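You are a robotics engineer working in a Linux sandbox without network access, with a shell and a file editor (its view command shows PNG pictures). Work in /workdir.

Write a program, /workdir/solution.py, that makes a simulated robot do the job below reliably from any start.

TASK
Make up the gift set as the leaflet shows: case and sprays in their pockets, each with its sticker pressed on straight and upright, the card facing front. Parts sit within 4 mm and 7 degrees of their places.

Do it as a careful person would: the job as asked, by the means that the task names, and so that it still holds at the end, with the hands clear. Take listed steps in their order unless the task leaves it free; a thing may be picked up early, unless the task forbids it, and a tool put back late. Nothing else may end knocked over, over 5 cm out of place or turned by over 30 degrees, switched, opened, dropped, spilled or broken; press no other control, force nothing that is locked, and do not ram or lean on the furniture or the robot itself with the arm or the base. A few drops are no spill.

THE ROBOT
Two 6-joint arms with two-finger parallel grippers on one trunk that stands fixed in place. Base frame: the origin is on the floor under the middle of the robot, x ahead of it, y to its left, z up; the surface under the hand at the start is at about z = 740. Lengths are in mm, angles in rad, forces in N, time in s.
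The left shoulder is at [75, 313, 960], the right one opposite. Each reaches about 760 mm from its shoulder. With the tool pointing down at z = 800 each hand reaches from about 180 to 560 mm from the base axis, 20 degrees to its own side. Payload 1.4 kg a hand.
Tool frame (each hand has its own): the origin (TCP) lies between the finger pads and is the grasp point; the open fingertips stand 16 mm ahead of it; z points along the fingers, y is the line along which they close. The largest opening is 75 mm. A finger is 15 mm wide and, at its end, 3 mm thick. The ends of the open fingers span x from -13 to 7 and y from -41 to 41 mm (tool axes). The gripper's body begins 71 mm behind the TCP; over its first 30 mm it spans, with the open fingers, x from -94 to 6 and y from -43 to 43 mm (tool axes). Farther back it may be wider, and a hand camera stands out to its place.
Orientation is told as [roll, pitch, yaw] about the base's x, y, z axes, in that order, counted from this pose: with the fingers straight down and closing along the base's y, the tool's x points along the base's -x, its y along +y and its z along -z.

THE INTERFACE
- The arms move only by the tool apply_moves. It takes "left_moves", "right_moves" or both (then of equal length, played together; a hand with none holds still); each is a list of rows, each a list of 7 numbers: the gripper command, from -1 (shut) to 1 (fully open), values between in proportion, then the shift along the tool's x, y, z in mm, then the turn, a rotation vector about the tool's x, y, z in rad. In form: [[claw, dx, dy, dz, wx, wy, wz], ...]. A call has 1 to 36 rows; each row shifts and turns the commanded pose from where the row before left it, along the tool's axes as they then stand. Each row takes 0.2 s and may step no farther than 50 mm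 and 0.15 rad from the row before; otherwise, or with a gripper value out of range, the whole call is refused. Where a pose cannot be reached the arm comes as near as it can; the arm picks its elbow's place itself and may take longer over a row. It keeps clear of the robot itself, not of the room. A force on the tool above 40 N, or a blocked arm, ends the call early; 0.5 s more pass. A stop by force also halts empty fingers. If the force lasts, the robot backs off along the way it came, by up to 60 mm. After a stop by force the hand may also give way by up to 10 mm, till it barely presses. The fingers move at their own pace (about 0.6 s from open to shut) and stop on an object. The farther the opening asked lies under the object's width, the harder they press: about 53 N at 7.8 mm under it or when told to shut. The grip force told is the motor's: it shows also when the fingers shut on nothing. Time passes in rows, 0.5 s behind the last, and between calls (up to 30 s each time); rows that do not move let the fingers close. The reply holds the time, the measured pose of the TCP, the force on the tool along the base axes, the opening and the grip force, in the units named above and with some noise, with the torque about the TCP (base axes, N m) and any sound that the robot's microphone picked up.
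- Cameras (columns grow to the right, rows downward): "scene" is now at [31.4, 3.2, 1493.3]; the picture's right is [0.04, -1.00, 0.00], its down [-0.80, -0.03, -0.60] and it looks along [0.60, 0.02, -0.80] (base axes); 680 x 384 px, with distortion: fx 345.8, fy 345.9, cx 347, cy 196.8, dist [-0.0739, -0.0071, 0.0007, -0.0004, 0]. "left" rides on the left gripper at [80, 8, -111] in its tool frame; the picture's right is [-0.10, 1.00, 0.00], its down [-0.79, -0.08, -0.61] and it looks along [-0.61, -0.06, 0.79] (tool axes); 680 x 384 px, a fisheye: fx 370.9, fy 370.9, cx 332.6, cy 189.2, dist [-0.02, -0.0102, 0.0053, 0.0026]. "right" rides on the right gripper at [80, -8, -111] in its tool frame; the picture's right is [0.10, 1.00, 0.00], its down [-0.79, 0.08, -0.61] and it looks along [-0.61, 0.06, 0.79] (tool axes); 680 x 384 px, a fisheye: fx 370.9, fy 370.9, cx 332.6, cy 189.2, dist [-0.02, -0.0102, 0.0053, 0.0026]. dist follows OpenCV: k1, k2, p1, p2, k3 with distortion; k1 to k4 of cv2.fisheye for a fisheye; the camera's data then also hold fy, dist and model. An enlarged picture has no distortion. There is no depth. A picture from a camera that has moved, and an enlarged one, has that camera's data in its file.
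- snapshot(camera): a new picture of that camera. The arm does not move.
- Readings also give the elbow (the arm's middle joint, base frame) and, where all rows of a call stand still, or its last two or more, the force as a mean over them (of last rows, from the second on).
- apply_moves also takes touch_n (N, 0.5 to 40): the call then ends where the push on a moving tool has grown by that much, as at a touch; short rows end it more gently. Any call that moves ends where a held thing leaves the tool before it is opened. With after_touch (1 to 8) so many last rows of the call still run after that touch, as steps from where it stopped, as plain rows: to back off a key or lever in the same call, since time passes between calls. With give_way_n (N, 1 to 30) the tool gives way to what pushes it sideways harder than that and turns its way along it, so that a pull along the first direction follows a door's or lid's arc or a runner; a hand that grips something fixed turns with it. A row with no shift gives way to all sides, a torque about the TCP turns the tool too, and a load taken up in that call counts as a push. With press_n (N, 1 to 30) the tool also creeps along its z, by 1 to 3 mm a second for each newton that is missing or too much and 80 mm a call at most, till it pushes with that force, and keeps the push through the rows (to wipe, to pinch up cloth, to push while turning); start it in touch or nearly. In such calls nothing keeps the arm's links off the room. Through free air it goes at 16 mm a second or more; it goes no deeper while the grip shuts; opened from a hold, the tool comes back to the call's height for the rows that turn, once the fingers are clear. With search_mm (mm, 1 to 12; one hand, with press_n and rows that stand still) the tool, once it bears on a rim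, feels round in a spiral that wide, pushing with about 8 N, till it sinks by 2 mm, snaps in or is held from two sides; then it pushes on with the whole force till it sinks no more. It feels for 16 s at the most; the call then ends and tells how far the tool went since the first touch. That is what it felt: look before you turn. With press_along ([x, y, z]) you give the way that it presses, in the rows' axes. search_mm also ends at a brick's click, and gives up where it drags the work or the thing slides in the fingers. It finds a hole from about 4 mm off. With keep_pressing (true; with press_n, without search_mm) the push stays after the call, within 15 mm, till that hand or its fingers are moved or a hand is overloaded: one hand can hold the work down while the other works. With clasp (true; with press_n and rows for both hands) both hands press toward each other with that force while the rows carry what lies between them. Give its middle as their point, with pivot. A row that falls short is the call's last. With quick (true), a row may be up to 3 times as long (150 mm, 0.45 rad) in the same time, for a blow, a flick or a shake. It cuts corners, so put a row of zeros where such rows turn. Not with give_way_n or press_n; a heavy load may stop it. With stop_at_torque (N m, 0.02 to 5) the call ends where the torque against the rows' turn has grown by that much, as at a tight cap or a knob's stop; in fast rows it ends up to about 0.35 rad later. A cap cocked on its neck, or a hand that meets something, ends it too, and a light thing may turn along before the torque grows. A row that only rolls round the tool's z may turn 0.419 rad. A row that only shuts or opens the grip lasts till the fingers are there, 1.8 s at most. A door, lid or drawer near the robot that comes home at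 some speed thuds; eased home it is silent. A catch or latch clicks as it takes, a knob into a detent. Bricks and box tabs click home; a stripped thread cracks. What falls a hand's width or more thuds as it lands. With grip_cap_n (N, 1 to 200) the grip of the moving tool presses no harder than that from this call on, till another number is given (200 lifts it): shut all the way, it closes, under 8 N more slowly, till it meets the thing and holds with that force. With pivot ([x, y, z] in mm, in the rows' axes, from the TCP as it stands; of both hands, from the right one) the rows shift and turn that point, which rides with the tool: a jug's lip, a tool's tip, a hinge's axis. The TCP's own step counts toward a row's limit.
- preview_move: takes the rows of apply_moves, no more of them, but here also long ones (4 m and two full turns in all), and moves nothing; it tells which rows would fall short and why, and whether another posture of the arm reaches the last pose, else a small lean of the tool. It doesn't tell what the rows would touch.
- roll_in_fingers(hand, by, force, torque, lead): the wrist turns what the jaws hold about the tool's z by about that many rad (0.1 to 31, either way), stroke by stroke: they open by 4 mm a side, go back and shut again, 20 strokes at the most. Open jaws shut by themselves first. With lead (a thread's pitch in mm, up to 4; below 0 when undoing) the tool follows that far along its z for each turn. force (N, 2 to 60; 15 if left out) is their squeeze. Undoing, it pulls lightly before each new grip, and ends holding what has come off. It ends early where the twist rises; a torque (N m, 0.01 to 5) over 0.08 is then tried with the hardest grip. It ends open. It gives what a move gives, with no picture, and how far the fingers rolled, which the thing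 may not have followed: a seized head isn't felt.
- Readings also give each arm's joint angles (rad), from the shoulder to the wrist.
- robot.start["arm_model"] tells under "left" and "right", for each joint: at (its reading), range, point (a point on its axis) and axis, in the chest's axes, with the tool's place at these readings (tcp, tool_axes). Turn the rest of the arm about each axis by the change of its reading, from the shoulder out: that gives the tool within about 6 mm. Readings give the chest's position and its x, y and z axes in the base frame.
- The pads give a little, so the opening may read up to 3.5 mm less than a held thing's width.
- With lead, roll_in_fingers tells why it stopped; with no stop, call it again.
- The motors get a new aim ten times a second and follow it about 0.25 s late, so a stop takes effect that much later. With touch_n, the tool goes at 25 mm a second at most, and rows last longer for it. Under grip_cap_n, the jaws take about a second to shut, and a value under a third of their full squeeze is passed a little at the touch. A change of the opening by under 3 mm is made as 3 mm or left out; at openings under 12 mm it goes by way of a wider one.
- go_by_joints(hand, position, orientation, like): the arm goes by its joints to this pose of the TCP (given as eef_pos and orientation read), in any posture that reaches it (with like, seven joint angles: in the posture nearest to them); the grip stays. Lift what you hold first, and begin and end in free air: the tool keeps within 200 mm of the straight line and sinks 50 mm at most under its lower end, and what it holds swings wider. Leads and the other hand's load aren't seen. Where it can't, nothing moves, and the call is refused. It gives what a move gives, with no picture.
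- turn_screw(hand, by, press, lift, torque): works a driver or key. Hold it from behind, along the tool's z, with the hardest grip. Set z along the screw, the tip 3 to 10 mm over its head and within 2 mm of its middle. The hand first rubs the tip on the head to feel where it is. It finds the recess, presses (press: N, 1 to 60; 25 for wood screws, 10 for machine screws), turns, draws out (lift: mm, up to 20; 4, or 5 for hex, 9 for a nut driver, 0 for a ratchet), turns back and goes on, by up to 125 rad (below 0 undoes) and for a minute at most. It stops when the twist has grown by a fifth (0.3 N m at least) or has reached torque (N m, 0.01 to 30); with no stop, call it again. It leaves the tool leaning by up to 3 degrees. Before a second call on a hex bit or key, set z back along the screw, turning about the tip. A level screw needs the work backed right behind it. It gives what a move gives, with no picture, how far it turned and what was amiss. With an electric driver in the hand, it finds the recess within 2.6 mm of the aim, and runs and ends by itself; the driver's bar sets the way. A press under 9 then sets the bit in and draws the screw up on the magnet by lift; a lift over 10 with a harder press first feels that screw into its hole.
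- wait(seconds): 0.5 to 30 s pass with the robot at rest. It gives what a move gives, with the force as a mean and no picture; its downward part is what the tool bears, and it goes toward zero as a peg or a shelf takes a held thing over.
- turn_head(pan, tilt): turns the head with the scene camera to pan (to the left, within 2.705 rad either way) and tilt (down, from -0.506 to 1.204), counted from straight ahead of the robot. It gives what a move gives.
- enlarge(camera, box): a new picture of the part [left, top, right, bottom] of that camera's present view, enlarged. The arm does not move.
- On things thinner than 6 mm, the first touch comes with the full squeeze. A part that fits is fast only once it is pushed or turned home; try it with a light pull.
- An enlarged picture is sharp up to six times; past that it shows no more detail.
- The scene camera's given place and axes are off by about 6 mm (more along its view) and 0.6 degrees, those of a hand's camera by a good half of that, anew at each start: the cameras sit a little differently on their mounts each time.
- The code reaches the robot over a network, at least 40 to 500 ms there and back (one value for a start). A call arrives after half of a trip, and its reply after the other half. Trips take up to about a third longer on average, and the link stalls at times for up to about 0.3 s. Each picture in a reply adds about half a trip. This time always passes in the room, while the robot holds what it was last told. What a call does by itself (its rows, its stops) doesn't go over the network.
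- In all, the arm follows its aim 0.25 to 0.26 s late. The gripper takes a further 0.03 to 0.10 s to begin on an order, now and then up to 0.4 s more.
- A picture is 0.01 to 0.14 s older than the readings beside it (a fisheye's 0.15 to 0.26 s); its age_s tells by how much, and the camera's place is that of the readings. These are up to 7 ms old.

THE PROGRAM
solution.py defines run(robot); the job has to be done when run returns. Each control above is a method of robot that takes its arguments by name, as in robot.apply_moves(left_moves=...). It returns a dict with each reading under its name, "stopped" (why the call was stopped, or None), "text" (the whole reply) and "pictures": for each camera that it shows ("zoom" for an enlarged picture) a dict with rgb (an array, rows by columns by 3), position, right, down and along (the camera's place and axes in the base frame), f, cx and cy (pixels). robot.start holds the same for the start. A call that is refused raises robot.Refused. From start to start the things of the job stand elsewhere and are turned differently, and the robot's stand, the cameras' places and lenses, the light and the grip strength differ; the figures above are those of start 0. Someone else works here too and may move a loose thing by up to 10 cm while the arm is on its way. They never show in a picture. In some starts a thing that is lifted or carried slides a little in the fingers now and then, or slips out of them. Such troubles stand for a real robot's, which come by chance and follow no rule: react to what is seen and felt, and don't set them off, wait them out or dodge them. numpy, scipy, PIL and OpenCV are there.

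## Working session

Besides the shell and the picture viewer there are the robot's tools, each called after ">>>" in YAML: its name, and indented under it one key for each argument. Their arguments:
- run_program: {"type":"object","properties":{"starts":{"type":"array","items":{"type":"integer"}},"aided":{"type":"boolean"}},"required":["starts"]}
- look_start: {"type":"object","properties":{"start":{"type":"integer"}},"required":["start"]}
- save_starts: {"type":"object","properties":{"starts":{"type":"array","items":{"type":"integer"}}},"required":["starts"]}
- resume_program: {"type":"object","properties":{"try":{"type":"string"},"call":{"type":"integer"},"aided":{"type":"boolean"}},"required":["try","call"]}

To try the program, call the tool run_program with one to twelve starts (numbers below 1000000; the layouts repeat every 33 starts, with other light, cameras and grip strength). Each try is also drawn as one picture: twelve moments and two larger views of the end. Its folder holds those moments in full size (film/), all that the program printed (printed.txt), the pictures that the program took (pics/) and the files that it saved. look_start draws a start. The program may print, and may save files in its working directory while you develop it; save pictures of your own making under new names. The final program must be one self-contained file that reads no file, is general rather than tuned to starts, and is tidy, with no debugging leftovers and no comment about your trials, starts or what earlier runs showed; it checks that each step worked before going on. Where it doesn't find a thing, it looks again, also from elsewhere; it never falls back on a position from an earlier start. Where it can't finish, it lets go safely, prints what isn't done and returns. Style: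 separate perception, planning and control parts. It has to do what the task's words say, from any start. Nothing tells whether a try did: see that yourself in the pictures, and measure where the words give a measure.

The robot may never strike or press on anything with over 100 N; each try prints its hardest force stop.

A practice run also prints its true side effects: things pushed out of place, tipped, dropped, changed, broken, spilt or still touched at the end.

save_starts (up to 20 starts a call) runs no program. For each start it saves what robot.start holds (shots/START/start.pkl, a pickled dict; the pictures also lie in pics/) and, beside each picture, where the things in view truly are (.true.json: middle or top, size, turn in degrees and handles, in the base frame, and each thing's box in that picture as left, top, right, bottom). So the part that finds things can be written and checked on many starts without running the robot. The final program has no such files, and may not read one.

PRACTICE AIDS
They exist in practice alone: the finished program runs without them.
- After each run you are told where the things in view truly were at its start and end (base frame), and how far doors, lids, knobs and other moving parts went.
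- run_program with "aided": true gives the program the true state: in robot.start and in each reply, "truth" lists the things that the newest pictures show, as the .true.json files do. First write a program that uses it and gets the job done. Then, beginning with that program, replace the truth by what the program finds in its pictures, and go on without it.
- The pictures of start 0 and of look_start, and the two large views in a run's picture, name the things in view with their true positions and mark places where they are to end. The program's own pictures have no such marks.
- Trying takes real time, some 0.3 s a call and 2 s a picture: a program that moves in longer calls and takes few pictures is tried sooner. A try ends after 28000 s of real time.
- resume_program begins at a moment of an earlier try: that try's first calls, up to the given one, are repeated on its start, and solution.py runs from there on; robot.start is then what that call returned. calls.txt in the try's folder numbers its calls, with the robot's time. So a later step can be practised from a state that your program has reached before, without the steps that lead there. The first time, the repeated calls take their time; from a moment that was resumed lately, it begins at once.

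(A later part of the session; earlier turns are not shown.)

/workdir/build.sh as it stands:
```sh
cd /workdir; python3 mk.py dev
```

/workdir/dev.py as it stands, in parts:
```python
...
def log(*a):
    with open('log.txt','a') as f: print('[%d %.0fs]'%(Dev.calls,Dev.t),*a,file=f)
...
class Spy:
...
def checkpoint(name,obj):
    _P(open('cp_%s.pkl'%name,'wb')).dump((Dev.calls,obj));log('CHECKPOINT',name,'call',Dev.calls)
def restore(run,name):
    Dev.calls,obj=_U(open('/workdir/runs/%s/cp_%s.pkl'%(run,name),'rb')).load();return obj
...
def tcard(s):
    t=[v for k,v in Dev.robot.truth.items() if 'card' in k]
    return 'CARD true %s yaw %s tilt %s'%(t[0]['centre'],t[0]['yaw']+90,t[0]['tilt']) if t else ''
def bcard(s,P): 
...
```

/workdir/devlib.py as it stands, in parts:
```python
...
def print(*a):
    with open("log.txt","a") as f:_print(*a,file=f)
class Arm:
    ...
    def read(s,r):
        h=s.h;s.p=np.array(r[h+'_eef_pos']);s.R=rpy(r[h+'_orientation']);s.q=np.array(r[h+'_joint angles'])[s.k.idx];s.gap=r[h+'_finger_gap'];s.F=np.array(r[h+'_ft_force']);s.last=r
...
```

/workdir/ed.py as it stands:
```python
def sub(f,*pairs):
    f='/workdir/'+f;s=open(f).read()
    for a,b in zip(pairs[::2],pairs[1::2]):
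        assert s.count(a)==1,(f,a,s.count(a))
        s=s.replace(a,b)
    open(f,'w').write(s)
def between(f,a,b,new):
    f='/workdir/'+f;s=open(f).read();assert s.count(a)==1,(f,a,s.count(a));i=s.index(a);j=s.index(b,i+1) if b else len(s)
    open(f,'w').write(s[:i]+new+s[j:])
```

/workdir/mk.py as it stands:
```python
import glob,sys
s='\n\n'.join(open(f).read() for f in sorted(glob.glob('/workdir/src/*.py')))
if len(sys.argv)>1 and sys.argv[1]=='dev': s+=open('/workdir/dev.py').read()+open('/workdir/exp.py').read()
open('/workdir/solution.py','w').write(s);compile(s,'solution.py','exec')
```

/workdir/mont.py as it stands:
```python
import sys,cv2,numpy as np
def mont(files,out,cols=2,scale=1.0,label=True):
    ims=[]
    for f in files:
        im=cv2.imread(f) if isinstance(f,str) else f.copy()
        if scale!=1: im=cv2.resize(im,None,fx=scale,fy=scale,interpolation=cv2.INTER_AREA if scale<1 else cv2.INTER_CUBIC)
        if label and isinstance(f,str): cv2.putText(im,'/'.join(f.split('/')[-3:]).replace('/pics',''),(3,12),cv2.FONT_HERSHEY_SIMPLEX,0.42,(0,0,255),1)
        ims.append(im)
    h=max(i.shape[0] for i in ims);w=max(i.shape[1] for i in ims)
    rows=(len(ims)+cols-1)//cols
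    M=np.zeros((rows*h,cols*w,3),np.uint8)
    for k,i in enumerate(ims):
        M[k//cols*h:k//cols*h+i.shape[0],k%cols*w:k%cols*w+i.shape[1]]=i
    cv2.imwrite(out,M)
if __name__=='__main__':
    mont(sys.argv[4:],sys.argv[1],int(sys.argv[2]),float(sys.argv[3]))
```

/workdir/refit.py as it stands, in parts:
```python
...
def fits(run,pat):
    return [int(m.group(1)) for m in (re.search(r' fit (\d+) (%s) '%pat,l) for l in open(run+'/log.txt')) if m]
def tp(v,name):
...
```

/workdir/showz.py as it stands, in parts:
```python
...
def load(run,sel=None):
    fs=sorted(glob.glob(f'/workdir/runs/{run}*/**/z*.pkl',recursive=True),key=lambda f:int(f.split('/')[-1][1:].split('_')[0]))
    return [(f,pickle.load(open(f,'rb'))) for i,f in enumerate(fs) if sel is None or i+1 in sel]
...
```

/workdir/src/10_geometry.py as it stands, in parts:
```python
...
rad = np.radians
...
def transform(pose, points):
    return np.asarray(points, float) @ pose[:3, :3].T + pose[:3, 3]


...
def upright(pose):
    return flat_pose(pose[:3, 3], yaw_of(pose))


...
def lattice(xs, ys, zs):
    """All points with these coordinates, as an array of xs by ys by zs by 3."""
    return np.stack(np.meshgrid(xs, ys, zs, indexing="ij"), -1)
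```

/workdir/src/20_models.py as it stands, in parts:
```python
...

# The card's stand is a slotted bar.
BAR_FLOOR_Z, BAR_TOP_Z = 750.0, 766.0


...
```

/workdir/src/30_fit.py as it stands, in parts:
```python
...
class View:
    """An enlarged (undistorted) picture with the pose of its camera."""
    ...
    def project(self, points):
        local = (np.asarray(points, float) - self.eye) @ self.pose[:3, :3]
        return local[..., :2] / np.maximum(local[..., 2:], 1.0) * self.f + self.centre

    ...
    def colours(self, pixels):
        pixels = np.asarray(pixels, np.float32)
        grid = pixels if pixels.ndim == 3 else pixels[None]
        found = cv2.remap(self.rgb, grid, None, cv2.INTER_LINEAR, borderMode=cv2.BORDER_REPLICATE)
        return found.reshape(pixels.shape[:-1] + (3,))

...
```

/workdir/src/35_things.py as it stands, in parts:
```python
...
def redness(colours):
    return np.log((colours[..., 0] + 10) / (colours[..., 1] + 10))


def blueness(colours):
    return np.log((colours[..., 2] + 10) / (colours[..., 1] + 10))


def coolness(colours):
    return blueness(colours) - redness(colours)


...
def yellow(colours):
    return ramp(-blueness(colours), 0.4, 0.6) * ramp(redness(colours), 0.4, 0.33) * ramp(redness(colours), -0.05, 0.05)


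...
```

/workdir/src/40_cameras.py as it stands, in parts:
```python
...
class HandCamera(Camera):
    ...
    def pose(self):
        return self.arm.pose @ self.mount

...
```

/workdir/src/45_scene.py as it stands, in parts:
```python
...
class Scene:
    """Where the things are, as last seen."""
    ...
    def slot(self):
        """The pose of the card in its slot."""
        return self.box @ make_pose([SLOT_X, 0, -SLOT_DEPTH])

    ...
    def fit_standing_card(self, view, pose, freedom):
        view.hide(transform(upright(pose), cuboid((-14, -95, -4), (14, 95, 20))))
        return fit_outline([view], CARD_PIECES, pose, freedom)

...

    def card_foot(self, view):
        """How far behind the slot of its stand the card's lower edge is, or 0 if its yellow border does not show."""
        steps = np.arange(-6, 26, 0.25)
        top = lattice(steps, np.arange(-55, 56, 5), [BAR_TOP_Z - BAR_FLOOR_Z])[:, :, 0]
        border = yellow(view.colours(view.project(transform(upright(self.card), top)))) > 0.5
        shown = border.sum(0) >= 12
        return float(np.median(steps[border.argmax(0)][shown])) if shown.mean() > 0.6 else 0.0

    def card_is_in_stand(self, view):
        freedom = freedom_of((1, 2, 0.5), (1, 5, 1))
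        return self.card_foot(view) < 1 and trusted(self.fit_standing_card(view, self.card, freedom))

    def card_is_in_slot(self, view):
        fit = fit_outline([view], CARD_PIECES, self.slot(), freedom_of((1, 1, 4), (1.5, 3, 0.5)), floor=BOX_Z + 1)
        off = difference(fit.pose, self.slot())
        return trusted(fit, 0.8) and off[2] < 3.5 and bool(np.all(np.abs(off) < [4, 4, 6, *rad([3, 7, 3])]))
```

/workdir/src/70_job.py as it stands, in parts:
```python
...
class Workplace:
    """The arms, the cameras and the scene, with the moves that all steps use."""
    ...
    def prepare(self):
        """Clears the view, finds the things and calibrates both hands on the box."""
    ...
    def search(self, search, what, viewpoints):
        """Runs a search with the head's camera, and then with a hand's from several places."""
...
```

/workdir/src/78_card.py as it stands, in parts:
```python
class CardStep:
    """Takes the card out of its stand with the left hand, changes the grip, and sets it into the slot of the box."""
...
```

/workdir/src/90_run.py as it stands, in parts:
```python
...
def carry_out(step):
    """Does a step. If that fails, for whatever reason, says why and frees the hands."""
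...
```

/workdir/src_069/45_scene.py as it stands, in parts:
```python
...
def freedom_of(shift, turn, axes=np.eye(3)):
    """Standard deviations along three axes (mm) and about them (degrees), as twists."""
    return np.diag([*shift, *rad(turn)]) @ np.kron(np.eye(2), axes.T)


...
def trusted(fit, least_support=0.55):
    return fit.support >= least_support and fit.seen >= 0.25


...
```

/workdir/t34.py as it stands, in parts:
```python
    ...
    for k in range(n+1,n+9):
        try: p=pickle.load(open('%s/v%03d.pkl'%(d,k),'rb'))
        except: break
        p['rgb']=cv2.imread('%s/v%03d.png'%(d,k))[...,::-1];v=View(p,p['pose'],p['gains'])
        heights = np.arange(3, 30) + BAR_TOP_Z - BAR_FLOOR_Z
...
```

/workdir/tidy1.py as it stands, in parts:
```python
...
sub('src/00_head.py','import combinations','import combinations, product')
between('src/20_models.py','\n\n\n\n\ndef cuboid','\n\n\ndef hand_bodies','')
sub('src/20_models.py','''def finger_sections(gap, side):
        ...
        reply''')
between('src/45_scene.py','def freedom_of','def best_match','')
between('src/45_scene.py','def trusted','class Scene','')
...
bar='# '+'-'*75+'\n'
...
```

View /workdir/pics/a.png

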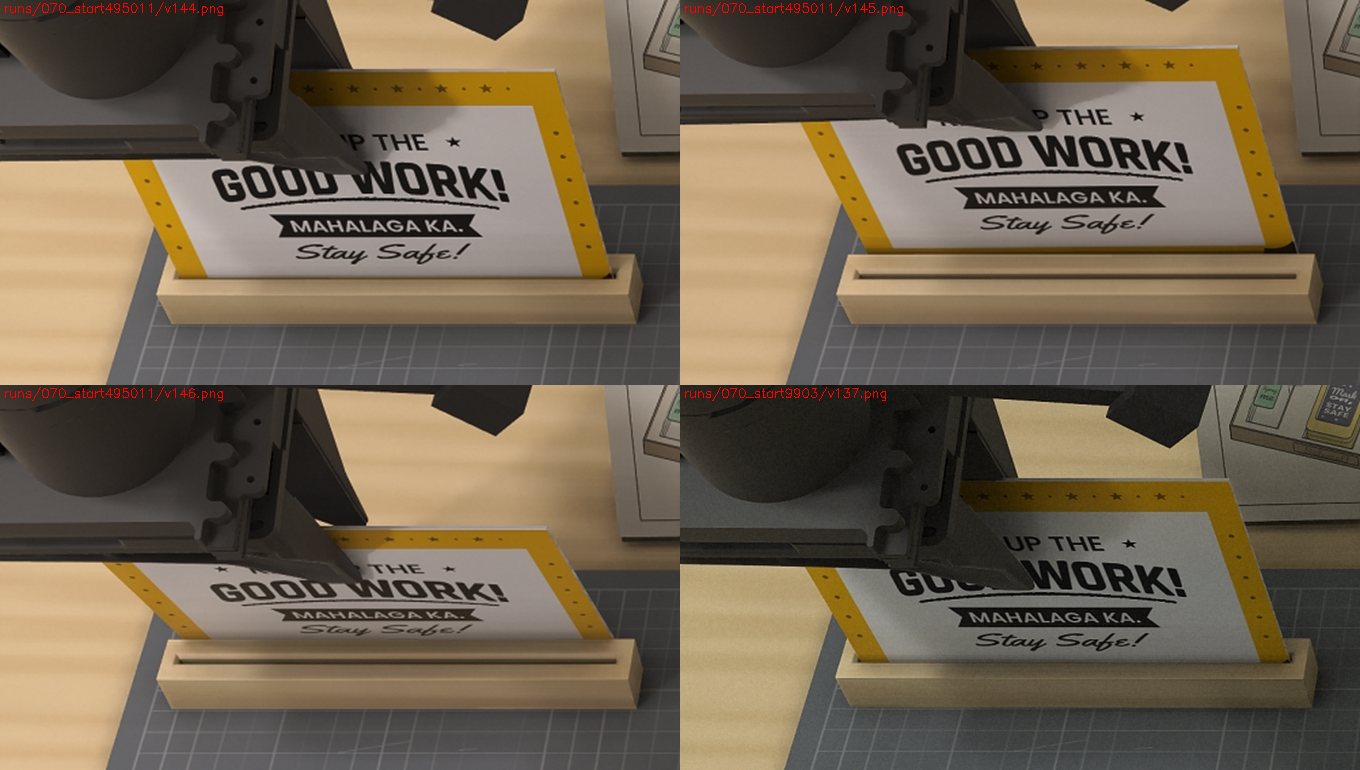

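```bash
cd /workdir; cat refit.py | cut -c1-250; cat > t35.py <<'E'
from refit import *
import re,glob
for r in sorted(glob.glob('runs/06[89]*')+glob.glob('runs/070*')):
    L=open(r+'/log.txt').read().split('\n');card=None;lastv=0
    for i,l in enumerate(L):
        m=re.search(r'fit (\d+) \S+ v \[([\d, ]+)\]',l)
        if m:
            v=max(map(int,m.group(2).split(',')))
            if 'PLAN' in L[i+1]: card=pickle.load(open(r+'/f%03d.pkl'%int(m.group(1)),'rb'))['fit'][0]
            lastv=v
        if 'RAISED' in l:
            lastv+=1
            d=pickle.load(open(r+'/v%03d.pkl'%lastv,'rb'));d['rgb']=cv2.imread(r+'/v%03d.png'%lastv)[...,::-1]
            view=View(d,d['pose'],d['gains'])
            def strip(a,b):
                c=view.colours(view.project(transform(upright(card),lattice(np.arange(a,b,0.5),np.arange(-55,56,5),[16])[:,:,0])))
                return c
            f,b=strip(-8,-4),strip(4,8)
            ref=np.median(f.reshape(-1,3),0)
            same=np.hypot(redness(b)-redness(ref),blueness(b)-blueness(ref))
            print(r[5:].ljust(16),l.split('RAISED')[1].replace('CARD true','').replace('.0','')[:48].ljust(50),'ref r%.2f b%.2f'%(redness(ref),blueness(ref)),'diff %.2f share %.2f'%(np.median(same),(same<0.1).mean()))
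E
python t35.py
```

```text
# refit.py: re-runs saved fits with the present source
import sys,glob,pickle,re
import numpy as np
for f in sorted(glob.glob('/workdir/src/*.py')): exec(open(f).read())
np.set_printoptions(precision=1,suppress=True,linewidth=200)
def rundir(r): return sorted(glob.glob(f'/workdir/runs/{r}*'))[0]
def lview(run,n,pose=None,hid=None):
    d=pickle.load(open(f'{run}/v{n:03d}.pkl','rb'));d['rgb']=cv2.imread(f'{run}/v{n:03d}.png')[...,::-1]
    v=View(d,d['pose'] if pose is None else pose,d['gains']);v.raw=np.ascontiguousarray(d['rgb'][...,::-1]);v.truth=d['truth'];v.n=n;v.hidden=hid or [];return v
def lfit(run,k):
    d=pickle.load(open(f'{run}/f{k:03d}.pkl','rb'));d['V']=[lview(run,*v) for v in d['views']];return d
def fits(run,pat):
    return [int(m.group(1)) for m in (re.search(r' fit (\d+) (%s) '%pat,l) for l in open(run+'/log.txt')) if m]
def tp(v,name):
    t=[x for k,x in v.truth.items() if name in k]
    if not t: return None
    t=t[0];return flat_pose(t['centre'],rad(t['yaw']+90))@make_pose([0,7.5*('spray' in t['name']),0])
def tw(e): return '%s %s'%(e[:3].round(1),np.degrees(e[3:]).round(1))
from mont import mont
def hitsim(v,pieces,pose,sp=2.,floor=-np.inf):
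    im=v.raw.copy()
    for pc,(P,N) in zip(pieces,outline_samples(v,pieces,pose,sp)):
        s=v.shows(v.project(P))&(P[:,2]>floor)
        if not s.any(): continue
        P,N=P[s],N[s];N=N*v.grain(P);U=v.project(P);o,st=edge_candidates(v,U,N,4,pc.test,3)
        for u,n,oo,ss in zip(U,N,o,st):
            h=(ss*np.exp(-.5*oo**2)).max()
            cv2.circle(im,tuple(int(x) for x in u*8),14,(0,255,0) if h>.25 else (0,0,255) if ss.max()<.25 else (255,0,255),-1,cv2.LINE_AA,3)
    return im
class _U(pickle.Unpickler):
    def persistent_load(s,i): return None if i=='robot' else (PARTS+STICKERS)[int(i[2:])] if i[0]=='T' else globals()[i[2:]]
    def find_class(s,m,n): return globals()[n] if n in globals() and not m.startswith(('numpy','scipy','builtins','copyreg')) else super().find_class(m,n)
def cp(r,name): return _U(open(rundir(r)+'/cp_%s.pkl'%name,'rb')).load()[1]
068_start1        5.75  [639, 240, 827] yaw 0 tilt 4                ref r0.11 b-0.21 diff 0.39 share 0.31
068_start1        6.75  [611, 239, 822] yaw 0 tilt 24               ref r0.11 b-0.21 diff 0.12 share 0.47
068_start14       6  [636, 342, 827] yaw 0 tilt 2                   ref r0.11 b-0.21 diff 0.17 share 0.45
068_start14       6.5  [612, 342, 823] yaw 0 tilt 22                ref r0.11 b-0.22 diff 0.14 share 0.45
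068_start15       0  [634, 290, 811] yaw 0 tilt 4                   ref r0.08 b-0.16 diff 0.22 share 0.00
068_start15       4.75  [638, 291, 827] yaw 0 tilt 4                ref r0.10 b-0.19 diff 1.12 share 0.12
068_start15       0  [602, 291, 818] yaw 0 tilt 31                  ref r0.11 b-0.20 diff 0.18 share 0.25
068_start19       4.5  [636, 341, 827] yaw 1 tilt 3                 ref r0.11 b-0.21 diff 1.14 share 0.08
068_start19       0  [625, 339, 811] yaw 0 tilt 6                   ref r0.10 b-0.18 diff 0.22 share 0.00
068_start19       0  [629, 340, 811] yaw 0 tilt 1                   ref r0.10 b-0.18 diff 0.23 share 0.00
068_start19       7.25  [643, 342, 827] yaw 0 tilt 7                ref r0.11 b-0.21 diff 0.04 share 0.69
068_start19       7.75  [609, 342, 821] yaw 0 tilt 26               ref r0.12 b-0.21 diff 0.08 share 0.60
068_start2        4.75  [637, 340, 827] yaw 0 tilt 4                ref r0.10 b-0.20 diff 1.10 share 0.11
068_start2        0  [606, 340, 821] yaw 0 tilt 27                  ref r0.12 b-0.21 diff 0.33 share 0.22
068_start34       6.75  [638, 240, 827] yaw 0 tilt 2                ref r0.10 b-0.21 diff 0.05 share 0.58
068_start34       7  [612, 240, 822] yaw 0 tilt 23                  ref r0.11 b-0.21 diff 0.09 share 0.52
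069_start33       0  [635, 290, 811] yaw 0 tilt 4                   ref r0.08 b-0.18 diff 0.24 share 0.00
069_start33       -0.75  [635, 290, 822] yaw 0 tilt 4               ref r0.11 b-0.22 diff 1.56 share 0.00
069_start33       0  [635, 290, 811] yaw 0 tilt 5                   ref r0.08 b-0.19 diff 0.24 share 0.00
069_start33       9.5  [640, 291, 827] yaw 0 tilt 0                 ref r0.10 b-0.21 diff 0.05 share 1.00
069_start33       0  [624, 293, 804] yaw 0 tilt 24                  ref r0.10 b-0.19 diff 0.01 share 1.00
069_start35       5.75  [640, 341, 827] yaw 0 tilt 4                ref r0.12 b-0.22 diff 0.29 share 0.38
069_start35       6.25  [609, 341, 821] yaw 0 tilt 26               ref r0.13 b-0.22 diff 0.19 share 0.40
069_start36       0  [633, 292, 826] yaw 0 tilt 3                   ref r0.11 b-0.20 diff 1.31 share 0.00
069_start36       7  [638, 290, 827] yaw 0 tilt 1                   ref r0.10 b-0.19 diff 0.05 share 0.65
069_start36       8.25  [616, 290, 823] yaw 0 tilt 21               ref r0.10 b-0.20 diff 0.06 share 0.84
069_start37       3.25  [634, 290, 827] yaw 0 tilt 1                ref r0.11 b-0.20 diff 1.21 share 0.00
069_start37       5  [639, 290, 827] yaw 0 tilt 5                   ref r0.11 b-0.20 diff 1.05 share 0.15
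069_start37       5.5  [613, 290, 824] yaw 0 tilt 20                ref r0.12 b-0.20 diff 0.42 share 0.26
069_start38       -1  [633, 242, 824] yaw 0 tilt 2                  ref r0.11 b-0.20 diff 1.25 share 0.00
069_start38       4  [635, 241, 827] yaw 0 tilt 1                   ref r0.11 b-0.19 diff 1.21 share 0.00
069_start38       5  [637, 240, 827] yaw 0 tilt 2                   ref r0.11 b-0.20 diff 1.08 share 0.13
069_start38       5.75  [613, 240, 823] yaw 0 tilt 21               ref r0.12 b-0.21 diff 0.30 share 0.28
069_start40       5.75  [637, 292, 827] yaw 0 tilt 1                ref r0.11 b-0.21 diff 0.39 share 0.33
069_start40       6.25  [617, 292, 824] yaw 0 tilt 19               ref r0.11 b-0.22 diff 0.20 share 0.34
069_start42       0  [634, 291, 811] yaw 0 tilt 4                   ref r0.08 b-0.17 diff 0.22 share 0.00
069_start42       5.5  [639, 291, 827] yaw 0 tilt 5                 ref r0.10 b-0.21 diff 0.64 share 0.28
069_start42       5.5  [613, 291, 823] yaw 0 tilt 21                ref r0.11 b-0.21 diff 0.39 share 0.26
069_start43       6.25  [633, 345, 829] yaw 3 tilt 3                ref r0.11 b-0.21 diff 0.12 share 0.50
069_start43       0  [626, 341, 811] yaw 0 tilt 5                   ref r0.09 b-0.18 diff 0.23 share 0.00
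069_start43       0  [634, 341, 811] yaw 0 tilt 4                   ref r0.10 b-0.18 diff 0.22 share 0.00
069_start43       7.25  [640, 340, 827] yaw -1 tilt 4               ref r0.11 b-0.20 diff 0.04 share 0.72
069_start43       7.5  [613, 340, 823] yaw -1 tilt 22               ref r0.11 b-0.21 diff 0.09 share 0.53
069_start46       8  [639, 291, 827] yaw 0 tilt 1                   ref r0.11 b-0.20 diff 0.04 share 0.90
069_start46       9.25  [618, 291, 824] yaw 0 tilt 19               ref r0.11 b-0.22 diff 0.06 share 0.95
069_start47       7.75  [639, 342, 827] yaw 0 tilt 2                ref r0.12 b-0.21 diff 0.03 share 0.87
069_start47       8  [616, 342, 823] yaw 0 tilt 20                  ref r0.12 b-0.22 diff 0.09 share 0.64
069_start50       5  [636, 290, 827] yaw 0 tilt 2                   ref r0.11 b-0.20 diff 1.01 share 0.15
069_start50       5.25  [613, 290, 823] yaw 0 tilt 21               ref r0.11 b-0.22 diff 0.45 share 0.21
069_start51       0  [633, 289, 811] yaw 0 tilt 3                   ref r0.10 b-0.18 diff 0.23 share 0.00
069_start51       8.25  [638, 290, 827] yaw 0 tilt 1                ref r0.12 b-0.21 diff 0.03 share 0.95
069_start51       8.25  [616, 290, 823] yaw 0 tilt 21               ref r0.12 b-0.21 diff 0.06 share 0.77
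070_start34       0  [634, 240, 811] yaw 0 tilt 4                   ref r0.09 b-0.18 diff 0.23 share 0.00
070_start34       6.75  [639, 240, 827] yaw 0 tilt 3                ref r0.11 b-0.21 diff 0.07 share 0.55
070_start34       8.5  [617, 240, 823] yaw 0 tilt 20                ref r0.11 b-0.21 diff 0.05 share 0.93
070_start39       4.5  [635, 239, 827] yaw 0 tilt 1                 ref r0.10 b-0.20 diff 1.13 share 0.03
070_start39       5.5  [637, 239, 827] yaw 0 tilt 2                 ref r0.11 b-0.20 diff 0.44 share 0.30
070_start39       0  [606, 239, 820] yaw 0 tilt 29                  ref r0.12 b-0.24 diff 0.18 share 0.33
070_start41       -0.25  [632, 291, 826] yaw 0 tilt 1               ref r0.12 b-0.22 diff 1.31 share 0.00
070_start41       8.5  [638, 292, 827] yaw 2 tilt 0                 ref r0.11 b-0.21 diff 0.03 share 0.87
070_start41       0  [638, 291, 802] yaw 6 tilt 29                  ref r0.10 b-0.19 diff 0.01 share 1.00
070_start44       5  [636, 290, 827] yaw 0 tilt 2                   ref r0.11 b-0.20 diff 0.89 share 0.19
070_start44       6.75  [611, 290, 822] yaw 0 tilt 24               ref r0.12 b-0.22 diff 0.11 share 0.48
070_start45       7  [638, 290, 827] yaw 0 tilt 1                   ref r0.12 b-0.20 diff 0.05 share 0.66
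070_start45       10.25  [616, 291, 822] yaw 0 tilt 23              ref r0.12 b-0.21 diff 0.06 share 0.92
070_start48       0  [634, 290, 811] yaw 0 tilt 4                   ref r0.10 b-0.17 diff 0.22 share 0.00
070_start48       5  [640, 292, 827] yaw 1 tilt 5                   ref r0.11 b-0.20 diff 0.89 share 0.21
070_start48       0  [603, 291, 818] yaw 1 tilt 32                  ref r0.12 b-0.22 diff 0.17 share 0.32
070_start49       -1.25  [633, 240, 823] yaw 0 tilt 2               ref r0.11 b-0.21 diff 1.30 share 0.00
070_start49       6.75  [637, 240, 827] yaw 0 tilt 0                ref r0.10 b-0.20 diff 0.07 share 0.55
070_start49       7.5  [615, 240, 823] yaw 0 tilt 22                ref r0.11 b-0.21 diff 0.11 share 0.43
070_start495011   -0.25  [632, 288, 823] yaw 0 tilt 2               ref r0.11 b-0.21 diff 1.42 share 0.00
070_start495011   0  [632, 290, 811] yaw 0 tilt 2                   ref r0.09 b-0.18 diff 0.23 share 0.00
070_start495011   12.25  [644, 291, 809] yaw 1 tilt 1               ref r0.09 b-0.18 diff 0.02 share 1.00
070_start495011   0  [627, 291, 806] yaw 0 tilt 19                  ref r0.10 b-0.19 diff 0.01 share 1.00
070_start52       5.5  [638, 339, 827] yaw 0 tilt 3                 ref r0.11 b-0.21 diff 0.50 share 0.31
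070_start52       6.75  [613, 339, 823] yaw 0 tilt 22               ref r0.12 b-0.22 diff 0.13 share 0.42
070_start990016   0  [635, 240, 812] yaw 0 tilt 5                   ref r0.09 b-0.17 diff 0.23 share 0.00
070_start990016   7  [638, 241, 827] yaw 0 tilt 1                   ref r0.10 b-0.20 diff 0.05 share 0.65
070_start990016   8.25  [615, 241, 823] yaw 0 tilt 23               ref r0.11 b-0.20 diff 0.09 share 0.57
070_start99007    4.25  [635, 290, 827] yaw -1 tilt 1               ref r0.11 b-0.21 diff 1.24 share 0.01
070_start99007    5  [637, 290, 827] yaw 0 tilt 3                   ref r0.11 b-0.21 diff 0.98 share 0.18
070_start99007    5.25  [614, 290, 824] yaw 0 tilt 19               ref r0.11 b-0.21 diff 0.52 share 0.22
070_start9903     7.25  [633, 296, 830] yaw 3 tilt 5                ref r0.11 b-0.21 diff 0.04 share 0.55
070_start9903     0  [626, 289, 811] yaw 0 tilt 5                   ref r0.09 b-0.18 diff 0.22 share 0.00
070_start9903     0  [634, 289, 811] yaw 0 tilt 4                   ref r0.10 b-0.18 diff 0.23 share 0.00
070_start9903     0  [634, 289, 811] yaw 0 tilt 4                   ref r0.09 b-0.18 diff 0.23 share 0.00
070_start9903     9.75  [642, 287, 827] yaw 0 tilt 3                ref r0.10 b-0.21 diff 0.03 share 1.00
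070_start9903     11  [614, 287, 822] yaw 0 tilt 25                 ref r0.10 b-0.21 diff 0.06 share 0.86
```

```bash
cd /workdir; for s in 39 495011 49; do echo == $s; n=$(grep -n TROUBLE runs/070_start$s/log.txt | head -1 | cut -d: -f1); sed -n "$((n-9)),$((n+14))p" runs/070_start$s/log.txt | cut -c1-210 | grep -v " fit .*landmark"; done
```

```text
== 39
[81 117s]  fit 31 fit_part v [41] sup 0.98 seen 1.00 d [ 0.1 -0.5  0.1] [ 0.5  0.2 -0.1]deg -> [503.  229.1 763.7] rpy[ 1.2 -0.3  3.9]
[81 117s]    refit TRUE [ -4.5 271.5  -7. ] yaw 4 tilt 0 | believed [ -4.2 273.7  -8.3] rpy[ 1.2 -0.3  4.3]
[82 120s]    approach [-22.1   0.   13.3] rpy[180.  45. 180.] goal [ 492.7 -126.5  777. ] rpy[ 0.   0.  -0.4]
[84 123s] > PartStep look_at_load
[85 123s]  fit 32 look_at_load v [42] sup 0.86 seen 0.67 d [-0.9 -0.2 -1.2] [-0.2  1.3  0. ]deg -> [500.  229.8 799.9] rpy[1.2 1.7 3.7]
[85 123s]    look_at_load TRUE [ -6.5 271.5  30. ] yaw 4 tilt 1 | believed [ -7.1 274.3  27.9] rpy[1.2 1.7 4.1] held [-4.6 -0.2 23.7] rpy[ 179.9  -46.3 -180. ]
[85 123s] > PartStep put
[87 128s] STOPPED apply_moves stopped in row 7 (left hand): the held thing left the tool; the commanded pose is now the measured one
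[87 128s] TEXT ['stopped in row 7 (left hand): the held thing left the tool; the commanded pose is now the measured one']
[87 128s] TROUBLE the left arm was stopped: stopped in row 7 (left hand): the held thing left the tool; the commanded pose is now the measured one
[87 128s] > PartStep recover
[87 128s] TROUBLE a pose is out of reach
[87 128s] > PartStep let_go
[93 142s]  fit 33 align_head v [43] sup 0.99 seen 1.00 d [ 0.2  0.2 -0.2] [ 0.  0. -0.]deg -> [505.5 -44.4 771.8] rpy[ 0.   0.  -0.4]
[95 142s]  fit 34 fit_part v [45] sup 0.93 seen 1.00 d [-0.3 -0.1 -0.3] [ 1.3 -0.3  0. ]deg -> [520.8 175.6 764.7] rpy[ 1.3 -0.3  2.3]
[99 150s] > PartStep approach
[101 161s] > PartStep refit
[102 161s]  fit 37 fit_part v [48] sup 0.97 seen 1.00 d [ 1.   0.8 -1.1] [-0.6 -0.   0. ]deg -> [521.8 176.4 763.6] rpy[ 0.7 -0.3  2.3]
[102 161s]    refit TRUE [ 13.7 219.5  -7. ] yaw 2 tilt 0 | believed [ 15.  221.1  -8.4] rpy[ 0.7 -0.3  2.7]
[103 163s] > PartStep refit
[104 163s]  fit 38 fit_part v [49] sup 1.00 seen 1.00 d [-0.7 -0.2  0.2] [ 0.1  0.1 -0.1]deg -> [521.2 176.1 763.8] rpy[ 0.8 -0.2  2.2]
[104 163s]    refit TRUE [ 13.7 219.5  -7. ] yaw 2 tilt 0 | believed [ 14.4 220.8  -8.2] rpy[ 0.8 -0.2  2.6]
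== 495011
[83 110s] > PartStep refit
[84 110s]  fit 30 fit_part v [40] sup 0.95 seen 1.00 d [-0.2  2.5 -2.7] [ 1.  -0.1  0.3]deg -> [501.2 283.  763.2] rpy[ 0.9 -0.1  4.6]
[84 110s]    refit TRUE [ -4.5 271.5  -7. ] yaw 4 tilt 0 | believed [ -5.6 274.4  -8.8] rpy[ 0.9 -0.1  4.4]
[85 111s] > PartStep refit
[86 111s]  fit 31 fit_part v [41] sup 0.98 seen 1.00 d [ 0.7 -0.1  0.1] [-0.2  0.   0.1]deg -> [501.9 282.9 763.2] rpy[ 0.7 -0.1  4.7]
[86 111s]    refit TRUE [ -4.5 271.5  -7. ] yaw 4 tilt 0 | believed [ -4.9 274.3  -8.8] rpy[ 0.7 -0.1  4.5]
[87 114s]    approach [-20.7   0.   14.5] rpy[180.  35. 180.] goal [495.9 -73.4 777. ] rpy[0.  0.  0.2]
[89 117s] STOPPED apply_moves stopped in row 7 (left hand): the held thing left the tool; the commanded pose is now the measured one
[89 117s] TEXT ['stopped in row 7 (left hand): the held thing left the tool; the commanded pose is now the measured one']
[89 117s] TROUBLE the left arm was stopped: stopped in row 7 (left hand): the held thing left the tool; the commanded pose is now the measured one
[89 117s] > PartStep recover
[90 119s] > PartStep let_go
[96 131s]  fit 32 align_head v [42] sup 0.99 seen 1.00 d [-0.  0.  0.] [-0. -0. -0.]deg -> [507.6   8.7 772. ] rpy[-0.  -0.   0.2]
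[98 131s]  fit 33 fit_part v [44] sup 0.95 seen 1.00 d [-0.3 -0.2  0.7] [-0.   0.1  0. ]deg -> [498.5 279.6 765.7] rpy[-0.   0.1  3.5]
[102 139s] > PartStep approach
[104 149s] > PartStep refit
[105 149s]  fit 36 fit_part v [47] sup 0.98 seen 1.00 d [ 0.2  3.3 -1.9] [ 0.7 -0.2  0.3]deg -> [498.6 282.9 763.8] rpy[ 0.7 -0.1  3.8]
[105 149s]    refit TRUE [ -8.4 271.5  -7. ] yaw 3 tilt 0 | believed [ -8.2 274.3  -8.2] rpy[ 0.7 -0.1  3.6]
[106 151s] > PartStep refit
[107 151s]  fit 37 fit_part v [48] sup 0.98 seen 1.00 d [ 0.3 -0.9 -0.3] [0.1 0.  0.1]deg -> [498.9 282.  763.5] rpy[ 0.8 -0.1  3.9]
[107 151s]    refit TRUE [ -8.4 271.5  -7. ] yaw 3 tilt 0 | believed [ -7.9 273.4  -8.5] rpy[ 0.8 -0.1  3.7]
[108 154s]    approach [-20.7   0.   14.5] rpy[180.  35. 180.] goal [495.9 -73.4 777. ] rpy[0.  0.  0.2]
== 49
[121 191s]    look_at_load TRUE [-15.5 -80.5  20. ] yaw -4 tilt 0 | believed [-15.1 -79.5  19.9] rpy[-0.8  0.8 -1.5] held [-3.8  3.  20. ] rpy[-178.2  -46.   176.3]
[129 203s] > PartStep look_at_load
[131 203s]  fit 46 look_at_load v [55, 56] sup 0.58 seen 0.74 d [0.1 0.5 0.7] [-0.4  0.9  0.8]deg -> [ 480.3 -124.1  804. ] rpy[0.5 1.5 0.5]
[131 203s]    look_at_load TRUE [-13.6 -80.5  31. ] yaw -3 tilt 1 | believed [-13.8 -79.2  32. ] rpy[0.5 1.5 0.8] held [-4.3  3.5 19.6] rpy[-177.7  -46.9  175.1]
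[132 206s] > PartStep look_at_load
[135 206s]  fit 48 look_at_load v [57, 58] sup 0.66 seen 0.73 d [-0.9 -0.2 -0.2] [-0.7 -0.4 -0.8]deg -> [ 479.  -123.6  789.4] rpy[ 0.2 -0.3 -1.1]
[135 206s]    look_at_load TRUE [-15.5 -79.5  17. ] yaw -4 tilt 2 | believed [-15.1 -78.7  17.4] rpy[ 0.2 -0.3 -0.8] held [-3.6  3.2 19.1] rpy[-179.2  -46.5  176.2]
[143 220s] TROUBLE the blue spray does not go down
[143 220s] > PartStep recover
[143 220s] TROUBLE a pose is out of reach
[147 232s] > PartStep let_go
[153 245s]  fit 49 align_head v [59] sup 1.00 seen 1.00 d [-0.4  0.3  0.2] [-0.  -0.  -0.3]deg -> [494.1 -44.7 772.2] rpy[-0.  -0.  -0.6]
[155 245s]  fit 50 fit_part v [61] sup 0.94 seen 1.00 d [-0.3 -0.1 -0.3] [1.2 0.  0. ]deg -> [490.4 224.7 764.7] rpy[ 1.2 -0.1  4.2]
[159 254s] > PartStep approach
[161 265s] > PartStep refit
[163 265s]  fit 53 fit_part v [64] sup 0.95 seen 1.00 d [5.6 0.5 7.2] [-0.1 -1.6  0.5]deg -> [496.  225.2 771.9] rpy[ 1.  -1.6  4.6]
[163 265s]    refit TRUE [ -3.5 269.5  -7. ] yaw 4 tilt 0 | believed [  0.3 270.2  -0.1] rpy[ 1.  -1.6  4.9]
[164 268s] > PartStep refit
[165 268s]  fit 54 fit_part v [65] sup 0.97 seen 1.00 d [-1.3  1.2 -2.7] [ 0.3  0.1 -0.1]deg -> [494.7 226.4 769.2] rpy[ 1.3 -1.5  4.5]
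[165 268s]    refit TRUE [ -3.5 269.5  -7. ] yaw 4 tilt 0 | believed [ -1.  271.4  -2.8] rpy[ 1.3 -1.5  4.8]
```

```bash
cd /workdir; python - <<'E'
from ed import *
between('src/45_scene.py','    def card_foot','    def card_is_in_slot','''    def card_foot(self, view):
        """How far behind the slot of its stand the card bears on the bar: where its yellow border begins,
        or at the bar's back edge if its top is bare. 0 if the card's border is down in the slot."""
        steps = np.arange(-8, 26, 0.25)
        top = lattice(steps, np.arange(-55, 56, 5), [BAR_TOP_Z - BAR_FLOOR_Z])[:, :, 0]
        colours = view.colours(view.project(transform(upright(self.card), top)))
        border = yellow(colours) > 0.5
        shown = border.sum(0) >= 12
        if shown.mean() > 0.6:
            return min(float(np.median(steps[border.argmax(0)][shown])), BAR_BACK)
        wood, behind = np.median(coolness(colours[steps < -4])), coolness(colours[np.abs(steps - 6) < 2])
        return BAR_BACK if np.mean(np.abs(behind - wood) < 0.13) > 0.8 else 0.0

    def card_is_in_stand(self, view):
        foot = self.card_foot(view)
        fit = self.fit_standing_card(view, self.card, freedom_of((1, 2, 0.5), (1, 5, 1)))
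        return foot < 1 and trusted(fit) and fit.pose[2, 2] > np.cos(rad(10))

''')
sub('src/20_models.py',"""# The card's stand is a slotted bar.
BAR_FLOOR_Z, BAR_TOP_Z = 750.0, 766.0
""","""# The card's stand is a bar: the heights of its slot's floor and of its top, and its width behind the slot.
BAR_FLOOR_Z, BAR_TOP_Z, BAR_BACK = 750.0, 766.0, 10.0
""")
s=open('t35.py').read()
i=s.index("            def strip");s=s[:i]+'''            sc=Scene(None);sc.card=card;old=float(l.split('RAISED')[1].split()[0]);new=sc.card_foot(view)
            if abs(old-new)>.3: print(r,l,new)
'''
open('t35.py','w').write(s)
E
python t35.py; cat > exp.py <<'E'
def run(robot):
    Spy(robot);W=restore('070_start495011','card');carry_out(CardStep(W));log('END',tcard(None))
E
sh build.sh
```

```text
runs/069_start33 [465 930s] RAISED 0.0 CARD true [624.0, 293.0, 804.0] yaw 0.0 tilt 24 10.0
runs/070_start41 [382 658s] RAISED 0.0 CARD true [638.0, 291.0, 802.0] yaw 6.0 tilt 29 10.0
runs/070_start495011 [430 723s] RAISED 12.25 CARD true [644.0, 291.0, 809.0] yaw 1.0 tilt 1 10.0
runs/070_start495011 [432 726s] RAISED 0.0 CARD true [627.0, 291.0, 806.0] yaw 0.0 tilt 19 10.0
runs/070_start9903 [412 863s] RAISED 11.0 CARD true [614.0, 287.0, 822.0] yaw 0.0 tilt 25 10.0
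```

>>> resume_program:
  try: "070_start495011"
  call: 396
  aided: true

```text
start 495011: the program ran to its end; ended at 758 s after 54 calls; force stops 0; side effects: none; picture: runs/071_start495011/film.png
truly, at the start (base frame, mm): yellow mask case middle [490.0, 192.0, 759.0], turned -88.0 degrees; pink pocket spray middle [499.0, 347.0, 765.0], turned -95.0 degrees; blue pocket spray middle [496.0, 269.0, 765.0], turned -86.0 degrees; navy sticker middle [556.0, -260.0, 814.0], turned -90.0 degrees; green sticker middle [543.0, -320.0, 814.0], turned -90.0 degrees; orange sticker middle [543.0, -200.0, 814.0], turned -90.0 degrees; yellow greeting card middle [627.0, 290.0, 811.0], turned -90.0 degrees; pen pot middle [-15.0, 630.0, 799.0], turned 180.0 degrees; sticker peel block middle [572.0, -260.0, 781.0], turned -90.0 degrees
truly, at the end (base frame, mm): yellow mask case middle [490.0, 5.0, 774.0], turned -90.0 degrees; pink pocket spray middle [490.0, 80.0, 777.0], turned -90.0 degrees; blue pocket spray middle [489.0, -85.0, 777.0], turned -90.0 degrees; navy sticker middle [490.0, 5.0, 785.0], turned -90.0 degrees; green sticker middle [469.0, 86.0, 794.0], turned -90.0 degrees; orange sticker middle [468.0, -78.0, 794.0], turned -90.0 degrees; yellow greeting card middle [560.0, 5.0, 814.0], turned -90.0 degrees; sticker peel block middle [571.0, -260.0, 781.0], turned -90.0 degrees; gift box middle [501.0, 4.0, 760.0], turned -90.0 degrees; gift set board middle [545.0, 5.0, 753.0], turned -90.0 degrees; pen pot middle [-15.0, 630.0, 799.0], turned 180.0 degrees; gift set leaflet middle [810.0, 13.0, 873.0], turned -89.0 degrees
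```

```bash
cd /workdir; grep -E "RAISED|TROUBLE|look_at_load |>" runs/071_start495011/log.txt | grep -v " fit " | cut -c1-170; cat > cardsum.sh <<'E'
for r in runs/$1*; do echo -n "${r#runs/} "; grep -E "RAISED|draw_out|take_up|PLAN|TROUBLE.*(card|left the)" $r/log.txt | sed -n '/PLAN/,$p' | sed -E 's/^\[[0-9]+ [0-9]+s\] //; s/> CardStep draw_out/D/; s/> CardStep take_up/T/; s/RAISED ([-0-9.]+) CARD true \[([0-9]+).0, [0-9.]+, ([0-9]+).0\] yaw [-0-9.]+ tilt ([0-9]+)/\1(\2,\3,\4)/; s/PLAN tilt ([0-9]+).*/t\1/; s/TROUBLE.*left the.*/!/; s/TROUBLE the card //' | tr '\n' ' ' | cut -c1-260; done
E
cat exp_card.py
```

```text
[403 683s] > CardStep approach
[410 693s] > CardStep draw_out
[416 703s] RAISED 7.0 CARD true [636.0, 291.0, 827.0] yaw 0.0 tilt 1
[416 703s] > CardStep take_up
[418 706s] RAISED 9.25 CARD true [613.0, 291.0, 822.0] yaw 0.0 tilt 24
[421 713s] > CardStep look_at_load
[422 713s]    look_at_load CARD true [572.0, 289.0, 856.0] yaw 0.0 tilt 16 bel [572.8 292.3 852.2] [  0.2 -16.9   0.5] slant 0 el 1.28 tip in card [-2.5  2.1 64.5]
[422 713s] > CardStep change_grip
[429 727s] > CardStep look_at_load
[430 727s]    look_at_load CARD true [482.0, 272.0, 847.0] yaw 0.0 tilt 0 bel [479.4 272.4 847.4] [ 0.1 -1.   0.4] slant 0 el 1.16 tip in card [-0.4 47.7 66.6]
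[430 727s] > CardStep insert
[434 737s] > CardStep look_at_load
[436 737s]    look_at_load CARD true [558.0, 5.0, 854.0] yaw 0.0 tilt 4 bel [556.2   5.9 853.5] [ 3.9 -1.1 -0.3] slant 2 el 0.88 tip in card [ 0.9 47.8 68.3]
[437 738s] > CardStep look_at_load
[439 738s]    look_at_load CARD true [562.0, 8.0, 842.0] yaw 1.0 tilt 1 bel [559.8   8.7 842.4] [ 0.  -1.8  0.6] slant 2 el 0.98 tip in card [ 0.6 46.3 68.3]
[440 740s] > CardStep look_at_load
[442 740s]    look_at_load CARD true [562.0, 3.0, 840.0] yaw 0.0 tilt 2 bel [560.5   3.7 840.5] [-0.  -2.7 -0.1] slant 2 el 0.98 tip in card [ 0.4 47.6 66.9]
[446 747s] > CardStep let_go
def run(robot):
    robot=Spy(robot);W=Workplace(robot);W.prepare();S=CardStep(W);checkpoint('card',W)
    carry_out(S);log('END',tcard(S))
```

```bash
cd /workdir; cat > exp.py <<'E'
_do=CardStep.draw_out
def _do2(s,push): _do(s,push+1.1)
CardStep.draw_out=_do2
def run(robot):
    robot=Spy(robot);W=Workplace(robot);W.prepare();S=CardStep(W);checkpoint('card',W)
    carry_out(S);log('END',tcard(S))
E
sh build.sh
```

```text
(no output)
```

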